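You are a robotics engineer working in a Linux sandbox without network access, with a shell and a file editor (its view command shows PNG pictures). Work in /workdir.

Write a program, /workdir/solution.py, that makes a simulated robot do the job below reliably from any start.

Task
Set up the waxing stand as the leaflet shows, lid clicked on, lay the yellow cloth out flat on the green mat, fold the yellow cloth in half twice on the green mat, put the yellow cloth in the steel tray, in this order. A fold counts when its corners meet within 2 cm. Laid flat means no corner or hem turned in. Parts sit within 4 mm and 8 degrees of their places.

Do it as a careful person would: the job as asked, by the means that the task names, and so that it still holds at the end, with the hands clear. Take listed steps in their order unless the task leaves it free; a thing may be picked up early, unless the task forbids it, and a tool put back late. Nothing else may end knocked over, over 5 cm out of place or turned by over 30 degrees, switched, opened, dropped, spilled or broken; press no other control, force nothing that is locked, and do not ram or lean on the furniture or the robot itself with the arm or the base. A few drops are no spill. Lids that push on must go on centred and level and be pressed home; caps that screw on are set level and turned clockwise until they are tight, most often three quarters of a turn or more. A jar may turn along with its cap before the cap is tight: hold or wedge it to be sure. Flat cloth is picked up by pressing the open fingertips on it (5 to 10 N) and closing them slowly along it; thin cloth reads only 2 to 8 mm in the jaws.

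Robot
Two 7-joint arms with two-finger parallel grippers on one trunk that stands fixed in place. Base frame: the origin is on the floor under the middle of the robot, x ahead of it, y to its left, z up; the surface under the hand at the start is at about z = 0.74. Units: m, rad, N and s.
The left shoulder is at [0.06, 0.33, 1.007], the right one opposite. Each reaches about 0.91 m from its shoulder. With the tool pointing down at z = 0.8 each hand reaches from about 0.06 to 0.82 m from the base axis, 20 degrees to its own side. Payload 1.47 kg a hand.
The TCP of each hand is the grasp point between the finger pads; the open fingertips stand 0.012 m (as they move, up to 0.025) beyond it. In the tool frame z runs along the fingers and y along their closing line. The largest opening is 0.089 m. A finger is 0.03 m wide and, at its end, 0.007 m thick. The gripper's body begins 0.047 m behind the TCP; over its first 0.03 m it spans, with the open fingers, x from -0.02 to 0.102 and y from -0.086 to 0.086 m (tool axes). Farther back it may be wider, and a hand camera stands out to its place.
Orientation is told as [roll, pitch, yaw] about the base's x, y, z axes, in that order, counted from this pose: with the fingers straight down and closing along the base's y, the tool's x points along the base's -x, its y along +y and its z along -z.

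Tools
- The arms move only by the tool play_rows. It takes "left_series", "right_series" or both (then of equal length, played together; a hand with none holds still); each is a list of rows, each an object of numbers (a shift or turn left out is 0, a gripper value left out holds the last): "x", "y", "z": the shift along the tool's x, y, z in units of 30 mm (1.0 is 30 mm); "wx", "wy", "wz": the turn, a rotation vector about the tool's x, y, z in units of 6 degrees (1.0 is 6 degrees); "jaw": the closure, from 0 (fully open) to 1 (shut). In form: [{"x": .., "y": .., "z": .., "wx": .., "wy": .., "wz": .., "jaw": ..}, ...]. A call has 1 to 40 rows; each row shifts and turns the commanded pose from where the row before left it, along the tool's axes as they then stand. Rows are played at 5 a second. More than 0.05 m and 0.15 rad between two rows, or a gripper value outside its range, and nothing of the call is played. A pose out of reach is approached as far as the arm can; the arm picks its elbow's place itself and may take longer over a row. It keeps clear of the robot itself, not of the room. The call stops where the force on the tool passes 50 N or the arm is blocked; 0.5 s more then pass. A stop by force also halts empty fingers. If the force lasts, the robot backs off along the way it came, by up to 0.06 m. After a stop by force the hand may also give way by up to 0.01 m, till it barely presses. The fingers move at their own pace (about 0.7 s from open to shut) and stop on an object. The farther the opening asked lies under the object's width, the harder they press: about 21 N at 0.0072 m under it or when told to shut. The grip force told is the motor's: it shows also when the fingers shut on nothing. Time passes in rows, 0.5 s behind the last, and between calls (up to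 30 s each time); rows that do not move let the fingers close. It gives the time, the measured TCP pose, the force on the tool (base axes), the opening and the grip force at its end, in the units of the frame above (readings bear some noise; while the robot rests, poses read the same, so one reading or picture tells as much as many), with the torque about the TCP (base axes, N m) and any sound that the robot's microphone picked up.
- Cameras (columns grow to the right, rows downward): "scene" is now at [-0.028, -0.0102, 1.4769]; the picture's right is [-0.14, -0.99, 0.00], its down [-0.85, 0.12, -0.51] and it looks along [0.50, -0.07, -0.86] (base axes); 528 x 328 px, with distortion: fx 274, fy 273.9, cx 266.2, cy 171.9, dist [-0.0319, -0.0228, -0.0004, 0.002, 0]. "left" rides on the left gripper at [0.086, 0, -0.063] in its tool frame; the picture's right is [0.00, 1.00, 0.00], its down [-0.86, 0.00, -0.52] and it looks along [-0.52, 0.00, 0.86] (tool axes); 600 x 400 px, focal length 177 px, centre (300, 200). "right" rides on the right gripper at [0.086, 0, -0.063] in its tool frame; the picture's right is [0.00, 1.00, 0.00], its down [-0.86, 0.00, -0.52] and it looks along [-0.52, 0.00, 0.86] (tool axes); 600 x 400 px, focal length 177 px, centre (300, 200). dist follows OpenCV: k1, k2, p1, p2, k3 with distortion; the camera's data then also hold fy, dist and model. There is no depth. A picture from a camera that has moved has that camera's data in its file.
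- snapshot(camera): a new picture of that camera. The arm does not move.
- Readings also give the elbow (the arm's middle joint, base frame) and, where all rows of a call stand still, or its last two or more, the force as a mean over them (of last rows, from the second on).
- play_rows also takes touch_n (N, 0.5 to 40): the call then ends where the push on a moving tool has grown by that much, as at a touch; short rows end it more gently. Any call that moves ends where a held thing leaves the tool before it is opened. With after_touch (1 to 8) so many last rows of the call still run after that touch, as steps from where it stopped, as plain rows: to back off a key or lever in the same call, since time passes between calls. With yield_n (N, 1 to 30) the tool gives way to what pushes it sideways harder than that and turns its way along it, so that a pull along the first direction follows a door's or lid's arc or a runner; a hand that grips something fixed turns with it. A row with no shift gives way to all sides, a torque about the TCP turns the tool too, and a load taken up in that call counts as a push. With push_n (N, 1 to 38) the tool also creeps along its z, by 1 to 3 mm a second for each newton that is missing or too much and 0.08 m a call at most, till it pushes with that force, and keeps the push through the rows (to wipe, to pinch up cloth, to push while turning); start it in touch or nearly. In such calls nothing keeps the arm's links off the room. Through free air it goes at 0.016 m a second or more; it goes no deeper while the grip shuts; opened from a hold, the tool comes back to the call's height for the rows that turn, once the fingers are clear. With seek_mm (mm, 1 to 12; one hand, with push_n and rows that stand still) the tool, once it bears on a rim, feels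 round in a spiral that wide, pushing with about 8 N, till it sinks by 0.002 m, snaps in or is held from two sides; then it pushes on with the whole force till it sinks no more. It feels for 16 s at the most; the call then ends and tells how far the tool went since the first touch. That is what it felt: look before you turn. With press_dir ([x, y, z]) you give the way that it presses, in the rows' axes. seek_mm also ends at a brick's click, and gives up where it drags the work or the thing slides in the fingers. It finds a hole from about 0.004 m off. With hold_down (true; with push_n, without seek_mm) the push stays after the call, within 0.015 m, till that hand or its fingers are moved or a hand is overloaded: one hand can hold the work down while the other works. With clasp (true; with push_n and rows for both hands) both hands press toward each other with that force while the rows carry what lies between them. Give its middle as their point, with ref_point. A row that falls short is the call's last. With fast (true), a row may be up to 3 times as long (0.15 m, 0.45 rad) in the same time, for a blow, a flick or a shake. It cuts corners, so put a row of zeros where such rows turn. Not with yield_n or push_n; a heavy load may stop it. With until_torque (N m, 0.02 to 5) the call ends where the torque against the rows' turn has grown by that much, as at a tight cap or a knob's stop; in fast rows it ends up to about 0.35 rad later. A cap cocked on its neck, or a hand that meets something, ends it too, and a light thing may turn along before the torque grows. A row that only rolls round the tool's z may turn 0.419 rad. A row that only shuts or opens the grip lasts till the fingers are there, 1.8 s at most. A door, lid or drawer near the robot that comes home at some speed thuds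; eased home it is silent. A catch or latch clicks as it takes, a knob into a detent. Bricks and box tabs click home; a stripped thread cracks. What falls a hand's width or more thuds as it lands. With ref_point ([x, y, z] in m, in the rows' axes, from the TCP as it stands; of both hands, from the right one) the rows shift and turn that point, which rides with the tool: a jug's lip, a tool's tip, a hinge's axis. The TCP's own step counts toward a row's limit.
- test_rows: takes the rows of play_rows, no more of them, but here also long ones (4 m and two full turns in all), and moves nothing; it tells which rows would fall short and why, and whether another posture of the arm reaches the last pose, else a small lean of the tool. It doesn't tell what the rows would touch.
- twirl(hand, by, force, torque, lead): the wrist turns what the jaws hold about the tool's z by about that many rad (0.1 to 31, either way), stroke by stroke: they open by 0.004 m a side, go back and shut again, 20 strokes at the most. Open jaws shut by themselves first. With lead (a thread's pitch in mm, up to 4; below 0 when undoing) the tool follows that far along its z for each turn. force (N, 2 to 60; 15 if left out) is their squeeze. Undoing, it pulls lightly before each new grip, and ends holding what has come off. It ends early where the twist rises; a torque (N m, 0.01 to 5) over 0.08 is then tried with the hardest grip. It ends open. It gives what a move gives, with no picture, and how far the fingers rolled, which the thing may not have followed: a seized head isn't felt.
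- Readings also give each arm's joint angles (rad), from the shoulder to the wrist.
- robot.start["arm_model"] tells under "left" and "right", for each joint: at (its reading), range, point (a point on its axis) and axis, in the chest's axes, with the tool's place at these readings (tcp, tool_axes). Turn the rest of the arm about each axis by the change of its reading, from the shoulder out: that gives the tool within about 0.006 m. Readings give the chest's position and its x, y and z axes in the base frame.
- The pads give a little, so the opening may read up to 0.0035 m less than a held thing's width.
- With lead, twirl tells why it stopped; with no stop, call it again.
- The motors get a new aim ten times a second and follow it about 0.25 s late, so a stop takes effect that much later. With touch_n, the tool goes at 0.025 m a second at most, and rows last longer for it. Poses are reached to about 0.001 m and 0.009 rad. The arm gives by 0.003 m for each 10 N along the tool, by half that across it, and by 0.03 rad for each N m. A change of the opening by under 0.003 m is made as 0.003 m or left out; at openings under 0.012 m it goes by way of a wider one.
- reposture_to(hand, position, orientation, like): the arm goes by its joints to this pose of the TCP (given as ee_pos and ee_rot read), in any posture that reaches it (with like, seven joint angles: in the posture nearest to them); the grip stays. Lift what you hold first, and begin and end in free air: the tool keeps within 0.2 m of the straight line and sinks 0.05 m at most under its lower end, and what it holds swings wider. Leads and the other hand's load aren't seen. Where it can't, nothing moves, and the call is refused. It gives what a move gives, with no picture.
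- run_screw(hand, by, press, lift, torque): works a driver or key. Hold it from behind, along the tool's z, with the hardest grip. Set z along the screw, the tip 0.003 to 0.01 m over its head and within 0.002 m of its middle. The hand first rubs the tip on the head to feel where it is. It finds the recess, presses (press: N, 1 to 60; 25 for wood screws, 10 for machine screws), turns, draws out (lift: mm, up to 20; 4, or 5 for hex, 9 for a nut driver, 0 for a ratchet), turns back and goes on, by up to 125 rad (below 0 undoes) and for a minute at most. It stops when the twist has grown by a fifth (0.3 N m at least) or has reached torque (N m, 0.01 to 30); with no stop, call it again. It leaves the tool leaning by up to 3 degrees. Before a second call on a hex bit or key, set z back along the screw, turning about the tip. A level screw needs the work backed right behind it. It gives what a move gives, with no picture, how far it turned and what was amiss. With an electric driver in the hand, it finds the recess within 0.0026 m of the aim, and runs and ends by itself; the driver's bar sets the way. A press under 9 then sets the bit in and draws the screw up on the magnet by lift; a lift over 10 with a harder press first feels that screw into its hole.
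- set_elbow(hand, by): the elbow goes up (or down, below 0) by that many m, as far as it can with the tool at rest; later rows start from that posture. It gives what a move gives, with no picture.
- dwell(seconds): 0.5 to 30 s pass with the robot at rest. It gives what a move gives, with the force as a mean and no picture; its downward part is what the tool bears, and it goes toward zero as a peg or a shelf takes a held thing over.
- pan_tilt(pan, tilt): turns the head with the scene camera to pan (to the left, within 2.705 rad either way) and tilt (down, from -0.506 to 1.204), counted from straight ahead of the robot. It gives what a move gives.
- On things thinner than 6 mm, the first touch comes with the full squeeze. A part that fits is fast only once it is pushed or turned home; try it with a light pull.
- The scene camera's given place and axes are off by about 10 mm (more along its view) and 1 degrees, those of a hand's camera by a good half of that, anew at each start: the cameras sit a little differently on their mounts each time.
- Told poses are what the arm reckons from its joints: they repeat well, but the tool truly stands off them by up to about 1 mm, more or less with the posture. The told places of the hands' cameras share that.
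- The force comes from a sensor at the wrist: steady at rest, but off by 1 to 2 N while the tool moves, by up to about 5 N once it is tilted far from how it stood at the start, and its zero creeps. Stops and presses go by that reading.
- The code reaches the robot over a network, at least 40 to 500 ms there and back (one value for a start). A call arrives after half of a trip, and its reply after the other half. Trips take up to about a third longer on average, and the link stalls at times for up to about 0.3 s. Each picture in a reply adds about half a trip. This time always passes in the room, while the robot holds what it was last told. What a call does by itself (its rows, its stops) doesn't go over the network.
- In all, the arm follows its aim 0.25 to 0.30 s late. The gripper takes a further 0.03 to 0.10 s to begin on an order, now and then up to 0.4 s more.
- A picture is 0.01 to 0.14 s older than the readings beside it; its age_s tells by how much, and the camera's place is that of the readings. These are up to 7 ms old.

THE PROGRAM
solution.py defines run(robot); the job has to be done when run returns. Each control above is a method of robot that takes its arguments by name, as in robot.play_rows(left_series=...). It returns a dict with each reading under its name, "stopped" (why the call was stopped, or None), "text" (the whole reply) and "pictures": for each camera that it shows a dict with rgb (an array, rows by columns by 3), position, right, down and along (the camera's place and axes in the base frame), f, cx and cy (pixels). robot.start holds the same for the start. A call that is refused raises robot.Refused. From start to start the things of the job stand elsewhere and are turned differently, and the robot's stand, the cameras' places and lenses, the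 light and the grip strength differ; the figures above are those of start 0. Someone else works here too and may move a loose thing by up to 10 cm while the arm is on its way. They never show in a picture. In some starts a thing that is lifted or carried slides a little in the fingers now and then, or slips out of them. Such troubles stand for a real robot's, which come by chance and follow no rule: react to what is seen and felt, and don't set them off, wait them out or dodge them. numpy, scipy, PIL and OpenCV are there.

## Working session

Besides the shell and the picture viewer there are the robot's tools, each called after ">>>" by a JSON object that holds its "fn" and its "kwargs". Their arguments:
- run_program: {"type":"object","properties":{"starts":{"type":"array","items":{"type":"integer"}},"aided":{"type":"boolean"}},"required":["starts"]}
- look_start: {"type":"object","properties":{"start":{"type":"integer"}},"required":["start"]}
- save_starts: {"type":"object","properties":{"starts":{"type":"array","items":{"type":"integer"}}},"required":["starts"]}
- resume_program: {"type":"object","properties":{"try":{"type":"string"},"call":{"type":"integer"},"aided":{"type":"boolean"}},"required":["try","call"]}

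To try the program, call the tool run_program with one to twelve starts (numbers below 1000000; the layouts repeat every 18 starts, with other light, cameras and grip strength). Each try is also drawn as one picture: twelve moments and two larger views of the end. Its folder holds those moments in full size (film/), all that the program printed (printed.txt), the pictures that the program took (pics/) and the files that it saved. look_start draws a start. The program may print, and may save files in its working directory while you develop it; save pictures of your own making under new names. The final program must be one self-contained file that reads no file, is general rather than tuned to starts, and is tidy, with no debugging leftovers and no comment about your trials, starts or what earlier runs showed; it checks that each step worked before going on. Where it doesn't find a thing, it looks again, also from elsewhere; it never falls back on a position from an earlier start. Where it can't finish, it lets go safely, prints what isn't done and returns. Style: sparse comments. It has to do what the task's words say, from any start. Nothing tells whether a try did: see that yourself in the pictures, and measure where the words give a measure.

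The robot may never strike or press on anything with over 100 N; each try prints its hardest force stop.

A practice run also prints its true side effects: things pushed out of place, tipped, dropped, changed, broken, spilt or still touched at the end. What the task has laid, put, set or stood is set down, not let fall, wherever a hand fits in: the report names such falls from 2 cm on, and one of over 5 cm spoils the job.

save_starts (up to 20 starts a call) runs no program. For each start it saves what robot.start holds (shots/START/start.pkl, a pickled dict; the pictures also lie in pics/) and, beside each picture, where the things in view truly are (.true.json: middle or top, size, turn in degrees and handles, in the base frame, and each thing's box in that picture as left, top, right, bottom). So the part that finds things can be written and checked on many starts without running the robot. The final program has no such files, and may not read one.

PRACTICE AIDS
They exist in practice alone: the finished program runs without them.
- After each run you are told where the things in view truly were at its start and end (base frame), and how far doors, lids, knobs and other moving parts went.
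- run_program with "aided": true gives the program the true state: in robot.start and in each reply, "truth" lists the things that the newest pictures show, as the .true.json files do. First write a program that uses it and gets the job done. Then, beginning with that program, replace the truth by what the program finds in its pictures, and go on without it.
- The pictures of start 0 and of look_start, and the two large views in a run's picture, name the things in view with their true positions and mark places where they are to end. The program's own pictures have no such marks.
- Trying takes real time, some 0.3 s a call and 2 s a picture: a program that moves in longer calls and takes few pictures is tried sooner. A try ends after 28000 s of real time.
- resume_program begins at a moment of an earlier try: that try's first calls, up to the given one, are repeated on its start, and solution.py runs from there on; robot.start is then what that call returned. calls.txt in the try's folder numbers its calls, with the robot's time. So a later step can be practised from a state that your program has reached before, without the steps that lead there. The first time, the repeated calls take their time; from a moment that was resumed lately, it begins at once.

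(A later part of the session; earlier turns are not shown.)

>>> {"fn": "run_program", "kwargs": {"starts": [0,1,2,3,8,9,10,11,12,5,7,14], "aided": true}}

```text
start 0: the program ran to its end; ended at 471 s after 246 calls; force stops 0; side effects: none; picture: runs/108_start0/film.png
truly, at the start (base frame, m): wax pot middle [0.537, 0.386, 0.769], turned -16.0 degrees; felt dauber middle [0.383, 0.382, 0.777], turned -5.0 degrees; billet rest middle [0.43, 0.245, 0.767], turned 23.0 degrees; billet rest middle [0.6, 0.287, 0.767], turned -104.0 degrees; sample billet middle [0.55, 0.465, 0.752], turned 175.0 degrees; pot lid middle [0.51, 0.237, 0.748], turned -161.0 degrees; yellow cloth middle [0.429, -0.445, 0.763], its own corners [[0.423, -0.402, 0.745], [0.339, -0.497, 0.774], [0.42, -0.467, 0.774], [0.565, -0.412, 0.741]], 28% lying open; green mat top [0.435, -0.055, 0.743], turned -90.0 degrees; wax tray top [0.403, -0.431, 0.744], turned -117.0 degrees; steel tray middle [0.403, -0.431, 0.752], turned -117.0 degrees; leaflet middle [0.789, 0.153, 0.873], turned -90.0 degrees
truly, at the end (base frame, m): wax pot middle [0.537, 0.386, 0.769], turned -16.0 degrees; felt dauber middle [0.383, 0.382, 0.777], turned -5.0 degrees; billet rest middle [0.43, 0.245, 0.767], turned 23.0 degrees; billet rest middle [0.6, 0.287, 0.767], turned -104.0 degrees; sample billet middle [0.55, 0.465, 0.752], turned 175.0 degrees; pot lid middle [0.51, 0.237, 0.748], turned -161.0 degrees; yellow cloth middle [0.474, -0.085, 0.745], its own corners [[0.582, 0.085, 0.744], [0.299, 0.04, 0.744], [0.355, -0.267, 0.741], [0.637, -0.2, 0.746]], 88% lying open; green mat top [0.435, -0.055, 0.743], turned -90.0 degrees; wax tray top [0.403, -0.431, 0.744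], turned -117.0 degrees; steel tray middle [0.403, -0.431, 0.752], turned -117.0 degrees; leaflet middle [0.789, 0.153, 0.873], turned -90.0 degrees

start 1: the program ran to its end; ended at 713 s after 282 calls; force stops 0; side effects: none; picture: runs/108_start1/film.png
truly, at the start (base frame, m): wax pot middle [0.611, 0.297, 0.769], turned 100.0 degrees; felt dauber middle [0.787, 0.364, 0.777], turned -57.0 degrees; billet rest middle [0.67, 0.366, 0.767], turned 3.0 degrees; billet rest middle [0.548, 0.354, 0.767], turned 21.0 degrees; sample billet middle [0.752, 0.532, 0.752], turned 158.0 degrees; pot lid middle [0.632, 0.469, 0.748], turned 85.0 degrees; yellow cloth middle [0.579, -0.31, 0.763], its own corners [[0.543, -0.287, 0.745], [0.561, -0.412, 0.774], [0.59, -0.331, 0.774], [0.642, -0.185, 0.741]], 28% lying open; green mat top [0.585, 0.045, 0.743], turned -90.0 degrees; steel tray middle [0.551, -0.322, 0.752], turned -67.0 degrees
truly, at the end (base frame, m): wax pot middle [0.611, 0.297, 0.769], turned 100.0 degrees; felt dauber middle [0.787, 0.364, 0.777], turned -57.0 degrees; billet rest middle [0.67, 0.366, 0.767], turned 3.0 degrees; billet rest middle [0.548, 0.354, 0.767], turned 21.0 degrees; sample billet middle [0.752, 0.532, 0.752], turned 158.0 degrees; pot lid middle [0.632, 0.469, 0.748], turned 85.0 degrees; yellow cloth middle [0.583, 0.06, 0.746], its own corners [[0.743, -0.087, 0.744], [0.724, 0.22, 0.744], [0.432, 0.188, 0.744], [0.433, -0.084, 0.755]], 90% lying open; green mat top [0.585, 0.045, 0.743], turned -90.0 degrees; wax tray top [0.551, -0.322, 0.744], turned -67.0 degrees; steel tray middle [0.551, -0.322, 0.752], turned -67.0 degrees; leaflet middle [0.961, 0.299, 0.873], turned -91.0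 degrees

start 2: the program ran to its end; ended at 494 s after 250 calls; force stops 0; side effects: none; picture: runs/108_start2/film.png
truly, at the start (base frame, m): wax pot middle [0.701, 0.365, 0.769], turned 83.0 degrees; felt dauber middle [0.529, 0.352, 0.777], turned 49.0 degrees; billet rest middle [0.607, 0.37, 0.767], turned 159.0 degrees; billet rest middle [0.496, 0.576, 0.767], turned -34.0 degrees; sample billet middle [0.61, 0.521, 0.752], turned -78.0 degrees; pot lid middle [0.716, 0.48, 0.748], turned 97.0 degrees; yellow cloth middle [0.589, -0.305, 0.763], its own corners [[0.555, -0.279, 0.745], [0.562, -0.406, 0.774], [0.598, -0.327, 0.775], [0.662, -0.186, 0.741]], 28% lying open; green mat top [0.535, 0.045, 0.743], turned -90.0 degrees; steel tray middle [0.56, -0.314, 0.752], turned -72.0 degrees
truly, at the end (base frame, m): wax pot middle [0.701, 0.365, 0.769], turned 83.0 degrees; felt dauber middle [0.529, 0.352, 0.777], turned 49.0 degrees; billet rest middle [0.607, 0.37, 0.767], turned 159.0 degrees; billet rest middle [0.496, 0.576, 0.767], turned -34.0 degrees; sample billet middle [0.61, 0.521, 0.752], turned -78.0 degrees; pot lid middle [0.716, 0.48, 0.748], turned 97.0 degrees; yellow cloth middle [0.529, 0.042, 0.745], its own corners [[0.692, -0.1, 0.744], [0.66, 0.201, 0.756], [0.375, 0.187, 0.758], [0.387, -0.121, 0.744]], 94% lying open; green mat top [0.535, 0.045, 0.743], turned -90.0 degrees; wax tray top [0.56, -0.314, 0.744], turned -72.0 degrees; steel tray middle [0.56, -0.314, 0.752], turned -72.0 degrees; leaflet middle [0.874, 0.447, 0.873], turned -88.0 degrees

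start 3: the program ran to its end; ended at 209 s after 92 calls; force stops 0; side effects: none; picture: runs/108_start3/film.png
truly, at the start (base frame, m): wax pot middle [0.668, 0.324, 0.769], turned -151.0 degrees; felt dauber middle [0.482, 0.424, 0.777], turned -149.0 degrees; billet rest middle [0.518, 0.512, 0.767], turned -102.0 degrees; billet rest middle [0.57, 0.411, 0.767], turned -175.0 degrees; sample billet middle [0.655, 0.567, 0.752], turned -101.0 degrees; pot lid middle [0.642, 0.42, 0.748], turned -179.0 degrees; yellow cloth middle [0.484, -0.259, 0.763], its own corners [[0.457, -0.226, 0.745], [0.436, -0.351, 0.774], [0.489, -0.282, 0.774], [0.582, -0.158, 0.741]], 28% lying open; green mat top [0.485, 0.095, 0.743], turned -90.0 degrees; wax tray top [0.454, -0.261, 0.744], turned -84.0 degrees; steel tray middle [0.454, -0.261, 0.752], turned -84.0 degrees; leaflet middle [0.832, 0.356, 0.873], turned -86.0 degrees
truly, at the end (base frame, m): wax pot middle [0.668, 0.324, 0.769], turned -151.0 degrees; felt dauber middle [0.482, 0.424, 0.777], turned -149.0 degrees; billet rest middle [0.518, 0.512, 0.767], turned -102.0 degrees; billet rest middle [0.57, 0.411, 0.767], turned -175.0 degrees; sample billet middle [0.655, 0.567, 0.752], turned -101.0 degrees; pot lid middle [0.642, 0.42, 0.748], turned -179.0 degrees; yellow cloth middle [0.573, 0.054, 0.75], its own corners [[0.603, -0.061, 0.751], [0.604, 0.242, 0.746], [0.616, -0.034, 0.753], [0.401, 0.021, 0.746]], 35% lying open; green mat top [0.485, 0.095, 0.743], turned -90.0 degrees; wax tray top [0.454, -0.261, 0.744], turned -84.0 degrees; steel tray middle [0.454, -0.261, 0.752], turned -84.0 degrees; leaflet middle [0.832, 0.356, 0.873], turned -86.0 degrees

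start 8: the program ran to its end; ended at 510 s after 243 calls; force stops 0; side effects: none; picture: runs/108_start8/film.png
truly, at the start (base frame, m): wax pot middle [0.471, 0.232, 0.769], turned -89.0 degrees; felt dauber middle [0.387, 0.569, 0.777], turned -8.0 degrees; billet rest middle [0.611, 0.266, 0.767], turned -148.0 degrees; billet rest middle [0.477, 0.403, 0.767], turned 87.0 degrees; sample billet middle [0.57, 0.505, 0.752], turned 125.0 degrees; pot lid middle [0.507, 0.325, 0.748], turned -149.0 degrees; yellow cloth middle [0.564, -0.359, 0.763], its own corners [[0.53, -0.333, 0.745], [0.536, -0.46, 0.774], [0.573, -0.382, 0.775], [0.639, -0.241, 0.741]], 28% lying open; green mat top [0.485, -0.005, 0.743], turned -90.0 degrees; wax tray top [0.535, -0.368, 0.744], turned -72.0 degrees; steel tray middle [0.535, -0.368, 0.752], turned -72.0 degrees
truly, at the end (base frame, m): wax pot middle [0.471, 0.232, 0.769], turned -89.0 degrees; felt dauber middle [0.387, 0.569, 0.777], turned -8.0 degrees; billet rest middle [0.611, 0.266, 0.767], turned -148.0 degrees; billet rest middle [0.477, 0.403, 0.767], turned 87.0 degrees; sample billet middle [0.57, 0.505, 0.752], turned 125.0 degrees; pot lid middle [0.507, 0.325, 0.748], turned -149.0 degrees; yellow cloth middle [0.48, -0.013, 0.745], its own corners [[0.634, -0.168, 0.749], [0.634, 0.145, 0.744], [0.327, 0.144, 0.744], [0.336, -0.174, 0.744]], 97% lying open; green mat top [0.485, -0.005, 0.743], turned -90.0 degrees; wax tray top [0.535, -0.368, 0.744], turned -72.0 degrees; steel tray middle [0.535, -0.368, 0.752], turned -72.0 degrees; leaflet middle [0.845, 0.336, 0.873], turned -94.0 degrees

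start 9: the program ran to its end; ended at 506 s after 262 calls; force stops 0; side effects: none; picture: runs/108_start9/film.png
truly, at the start (base frame, m): wax pot middle [0.485, 0.148, 0.769], turned -152.0 degrees; felt dauber middle [0.293, 0.392, 0.777], turned 164.0 degrees; billet rest middle [0.426, 0.244, 0.767], turned 126.0 degrees; billet rest middle [0.558, 0.216, 0.767], turned 167.0 degrees; sample billet middle [0.392, 0.393, 0.752], turned 78.0 degrees; pot lid middle [0.371, 0.15, 0.748], turned 165.0 degrees; yellow cloth middle [0.448, -0.466, 0.763], its own corners [[0.429, -0.427, 0.745], [0.38, -0.544, 0.774], [0.447, -0.49, 0.774], [0.566, -0.39, 0.741]], 28% lying open; green mat top [0.385, -0.105, 0.743], turned -90.0 degrees; leaflet middle [0.729, 0.172, 0.873], turned -80.0 degrees; steel tray middle [0.418, -0.461, 0.752], turned -98.0 degrees
truly, at the end (base frame, m): wax pot middle [0.485, 0.148, 0.769], turned -152.0 degrees; felt dauber middle [0.293, 0.392, 0.777], turned 164.0 degrees; billet rest middle [0.426, 0.244, 0.767], turned 126.0 degrees; billet rest middle [0.558, 0.216, 0.767], turned 167.0 degrees; sample billet middle [0.392, 0.393, 0.752], turned 78.0 degrees; pot lid middle [0.371, 0.15, 0.748], turned 165.0 degrees; yellow cloth middle [0.412, -0.118, 0.746], its own corners [[0.559, 0.043, 0.744], [0.252, 0.027, 0.744], [0.264, -0.245, 0.744], [0.542, -0.26, 0.743]], 86% lying open; green mat top [0.385, -0.105, 0.743], turned -90.0 degrees; wax tray top [0.418, -0.461, 0.744], turned -98.0 degrees; steel tray middle [0.418, -0.461, 0.752], turned -98.0 degrees; leaflet middle [0.729, 0.172, 0.873], turned -80.0 degrees

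start 10: the program ran to its end; ended at 545 s after 259 calls; force stops 0; side effects: none; picture: runs/108_start10/film.png
truly, at the start (base frame, m): wax pot middle [0.689, 0.415, 0.769], turned -100.0 degrees; felt dauber middle [0.52, 0.531, 0.777], turned 131.0 degrees; billet rest middle [0.529, 0.301, 0.767], turned -112.0 degrees; billet rest middle [0.659, 0.318, 0.767], turned -106.0 degrees; sample billet middle [0.657, 0.25, 0.752], turned 3.0 degrees; pot lid middle [0.588, 0.406, 0.748], turned 67.0 degrees; yellow cloth middle [0.496, -0.368, 0.763], its own corners [[0.472, -0.333, 0.745], [0.438, -0.454, 0.774], [0.498, -0.392, 0.774], [0.604, -0.28, 0.741]], 28% lying open; green mat top [0.535, -0.005, 0.743], turned -90.0 degrees; steel tray middle [0.466, -0.368, 0.752], turned -91.0 degrees
truly, at the end (base frame, m): wax pot middle [0.689, 0.415, 0.769], turned -100.0 degrees; felt dauber middle [0.52, 0.531, 0.777], turned 131.0 degrees; billet rest middle [0.529, 0.301, 0.767], turned -112.0 degrees; billet rest middle [0.659, 0.318, 0.767], turned -106.0 degrees; sample billet middle [0.657, 0.25, 0.752], turned 3.0 degrees; pot lid middle [0.588, 0.406, 0.748], turned 67.0 degrees; yellow cloth middle [0.52, -0.018, 0.746], its own corners [[0.66, -0.181, 0.744], [0.672, 0.123, 0.754], [0.38, 0.131, 0.752], [0.374, -0.166, 0.744]], 89% lying open; green mat top [0.535, -0.005, 0.743], turned -90.0 degrees; wax tray top [0.466, -0.368, 0.744], turned -91.0 degrees; steel tray middle [0.466, -0.368, 0.752], turned -91.0 degrees; leaflet middle [0.901, 0.297, 0.873], turned -87.0 degrees

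start 11: the program ran to its end; ended at 581 s after 245 calls; force stops 0; side effects: none; picture: runs/108_start11/film.png
truly, at the start (base frame, m): wax pot middle [0.614, 0.203, 0.769], turned -5.0 degrees; felt dauber middle [0.618, 0.379, 0.777], turned 164.0 degrees; billet rest middle [0.637, 0.287, 0.767], turned -31.0 degrees; billet rest middle [0.711, 0.268, 0.767], turned 129.0 degrees; sample billet middle [0.748, 0.431, 0.752], turned -36.0 degrees; pot lid middle [0.711, 0.193, 0.748], turned 0.0 degrees; yellow cloth middle [0.639, -0.41, 0.763], its own corners [[0.602, -0.388, 0.745], [0.623, -0.513, 0.774], [0.651, -0.431, 0.774], [0.699, -0.283, 0.741]], 28% lying open; green mat top [0.585, -0.055, 0.743], turned -90.0 degrees; steel tray middle [0.612, -0.422, 0.752], turned -66.0 degrees
truly, at the end (base frame, m): wax pot middle [0.614, 0.203, 0.769], turned -5.0 degrees; felt dauber middle [0.618, 0.379, 0.777], turned 164.0 degrees; billet rest middle [0.637, 0.287, 0.767], turned -31.0 degrees; billet rest middle [0.711, 0.268, 0.767], turned 129.0 degrees; sample billet middle [0.748, 0.431, 0.752], turned -36.0 degrees; pot lid middle [0.711, 0.193, 0.748], turned 0.0 degrees; yellow cloth middle [0.586, -0.065, 0.746], its own corners [[0.736, -0.221, 0.744], [0.738, 0.088, 0.744], [0.43, 0.089, 0.745], [0.425, -0.213, 0.744]], 94% lying open; green mat top [0.585, -0.055, 0.743], turned -90.0 degrees; wax tray top [0.612, -0.422, 0.744], turned -66.0 degrees; steel tray middle [0.612, -0.422, 0.752], turned -66.0 degrees; leaflet middle [0.943, 0.22, 0.873], turned -92.0 degrees

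start 12: the program ran to its end; ended at 494 s after 250 calls; force stops 0; side effects: none; picture: runs/108_start12/film.png
truly, at the start (base frame, m): wax pot middle [0.582, 0.282, 0.769], turned 9.0 degrees; felt dauber middle [0.607, 0.411, 0.777], turned -156.0 degrees; billet rest middle [0.574, 0.196, 0.767], turned 105.0 degrees; billet rest middle [0.786, 0.067, 0.767], turned 92.0 degrees; sample billet middle [0.707, 0.271, 0.752], turned -21.0 degrees; pot lid middle [0.728, 0.413, 0.748], turned -49.0 degrees; yellow cloth middle [0.616, -0.408, 0.763], its own corners [[0.575, -0.395, 0.745], [0.622, -0.512, 0.774], [0.632, -0.426, 0.775], [0.647, -0.272, 0.741]], 28% lying open; green mat top [0.535, -0.055, 0.743], turned -90.0 degrees; wax tray top [0.592, -0.426, 0.744], turned -53.0 degrees; steel tray middle [0.592, -0.426, 0.752], turned -53.0 degrees
truly, at the end (base frame, m): wax pot middle [0.582, 0.282, 0.769], turned 9.0 degrees; felt dauber middle [0.607, 0.411, 0.777], turned -156.0 degrees; billet rest middle [0.574, 0.196, 0.767], turned 105.0 degrees; billet rest middle [0.786, 0.067, 0.767], turned 92.0 degrees; sample billet middle [0.707, 0.271, 0.752], turned -21.0 degrees; pot lid middle [0.728, 0.413, 0.748], turned -49.0 degrees; yellow cloth middle [0.531, -0.073, 0.745], its own corners [[0.676, -0.231, 0.753], [0.674, 0.07, 0.749], [0.382, 0.09, 0.744], [0.388, -0.219, 0.744]], 96% lying open; green mat top [0.535, -0.055, 0.743], turned -90.0 degrees; wax tray top [0.592, -0.426, 0.744], turned -53.0 degrees; steel tray middle [0.592, -0.426, 0.752], turned -53.0 degrees; leaflet middle [0.902, 0.32, 0.873], turned -91.0 degrees

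start 5: the program ran to its end; ended at 625 s after 289 calls; force stops 0; side effects: none; picture: runs/108_start5/film.png
truly, at the start (base frame, m): wax pot middle [0.645, 0.593, 0.769], turned 171.0 degrees; felt dauber middle [0.558, 0.319, 0.777], turned 96.0 degrees; billet rest middle [0.49, 0.291, 0.767], turned -19.0 degrees; billet rest middle [0.683, 0.303, 0.767], turned 90.0 degrees; sample billet middle [0.665, 0.46, 0.752], turned 140.0 degrees; pot lid middle [0.53, 0.524, 0.748], turned 108.0 degrees; yellow cloth middle [0.611, -0.279, 0.763], its own corners [[0.587, -0.243, 0.745], [0.553, -0.365, 0.774], [0.613, -0.302, 0.774], [0.719, -0.189, 0.741]], 28% lying open; green mat top [0.535, 0.045, 0.743], turned -90.0 degrees; wax tray top [0.581, -0.278, 0.744], turned -90.0 degrees; steel tray middle [0.581, -0.278, 0.752], turned -90.0 degrees
truly, at the end (base frame, m): wax pot middle [0.645, 0.593, 0.769], turned 171.0 degrees; felt dauber middle [0.558, 0.319, 0.777], turned 96.0 degrees; billet rest middle [0.49, 0.291, 0.767], turned -19.0 degrees; billet rest middle [0.683, 0.303, 0.767], turned 90.0 degrees; sample billet middle [0.665, 0.46, 0.752], turned 140.0 degrees; pot lid middle [0.53, 0.524, 0.748], turned 108.0 degrees; yellow cloth middle [0.533, 0.041, 0.744], its own corners [[0.685, -0.109, 0.744], [0.684, 0.205, 0.744], [0.387, 0.194, 0.746], [0.379, -0.118, 0.746]], 98% lying open; green mat top [0.535, 0.045, 0.743], turned -90.0 degrees; wax tray top [0.581, -0.278, 0.744], turned -90.0 degrees; steel tray middle [0.581, -0.278, 0.752], turned -90.0 degrees; leaflet middle [0.892, 0.435, 0.873], turned -91.0 degrees

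start 7: the program ran to its end; ended at 541 s after 284 calls; force stops 0; side effects: none; picture: runs/108_start7/film.png
truly, at the start (base frame, m): wax pot middle [0.547, 0.395, 0.769], turned -122.0 degrees; felt dauber middle [0.718, 0.409, 0.777], turned -68.0 degrees; billet rest middle [0.712, 0.299, 0.767], turned 15.0 degrees; billet rest middle [0.624, 0.395, 0.767], turned -35.0 degrees; sample billet middle [0.67, 0.582, 0.752], turned 122.0 degrees; pot lid middle [0.614, 0.305, 0.748], turned -35.0 degrees; yellow cloth middle [0.595, -0.335, 0.763], its own corners [[0.573, -0.298, 0.745], [0.533, -0.418, 0.774], [0.596, -0.359, 0.774], [0.707, -0.251, 0.741]], 28% lying open; green mat top [0.535, 0.045, 0.743], turned -90.0 degrees; wax tray top [0.565, -0.333, 0.744], turned -93.0 degrees; steel tray middle [0.565, -0.333, 0.752], turned -93.0 degrees
truly, at the end (base frame, m): wax pot middle [0.547, 0.395, 0.769], turned -122.0 degrees; felt dauber middle [0.718, 0.409, 0.777], turned -68.0 degrees; billet rest middle [0.712, 0.299, 0.767], turned 15.0 degrees; billet rest middle [0.624, 0.395, 0.767], turned -35.0 degrees; sample billet middle [0.67, 0.582, 0.752], turned 122.0 degrees; pot lid middle [0.614, 0.305, 0.748], turned -35.0 degrees; yellow cloth middle [0.528, 0.034, 0.746], its own corners [[0.673, -0.086, 0.744], [0.683, 0.19, 0.744], [0.387, 0.186, 0.746], [0.374, -0.112, 0.744]], 91% lying open; green mat top [0.535, 0.045, 0.743], turned -90.0 degrees; wax tray top [0.565, -0.333, 0.744], turned -93.0 degrees; steel tray middle [0.565, -0.333, 0.752], turned -93.0 degrees; leaflet middle [0.88, 0.345, 0.873], turned -94.0 degrees

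start 14: the program ran to its end; ended at 598 s after 283 calls; force stops 0; side effects: none; picture: runs/108_start14/film.png
truly, at the start (base frame, m): wax pot middle [0.729, 0.183, 0.769], turned 20.0 degrees; felt dauber middle [0.617, 0.3, 0.777], turned -10.0 degrees; billet rest middle [0.622, 0.207, 0.767], turned -168.0 degrees; billet rest middle [0.687, 0.313, 0.767], turned -13.0 degrees; sample billet middle [0.673, 0.467, 0.752], turned 160.0 degrees; pot lid middle [0.762, 0.294, 0.748], turned 145.0 degrees; yellow cloth middle [0.592, -0.4, 0.763], its own corners [[0.557, -0.374, 0.745], [0.566, -0.501, 0.774], [0.601, -0.422, 0.775], [0.664, -0.28, 0.741]], 28% lying open; green mat top [0.585, -0.055, 0.743], turned -90.0 degrees; steel tray middle [0.563, -0.409, 0.752], turned -71.0 degrees
truly, at the end (base frame, m): wax pot middle [0.729, 0.183, 0.769], turned 20.0 degrees; felt dauber middle [0.617, 0.3, 0.777], turned -10.0 degrees; billet rest middle [0.622, 0.207, 0.767], turned -168.0 degrees; billet rest middle [0.687, 0.313, 0.767], turned -13.0 degrees; sample billet middle [0.673, 0.467, 0.752], turned 160.0 degrees; pot lid middle [0.762, 0.294, 0.748], turned 145.0 degrees; yellow cloth middle [0.565, -0.066, 0.745], its own corners [[0.456, 0.09, 0.744], [0.721, 0.083, 0.745], [0.718, -0.224, 0.747], [0.415, -0.221, 0.744]], 92% lying open; green mat top [0.585, -0.055, 0.743], turned -90.0 degrees; wax tray top [0.563, -0.409, 0.744], turned -71.0 degrees; steel tray middle [0.563, -0.409, 0.752], turned -71.0 degrees; leaflet middle [0.942, 0.196, 0.873], turned -86.0 degrees
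```

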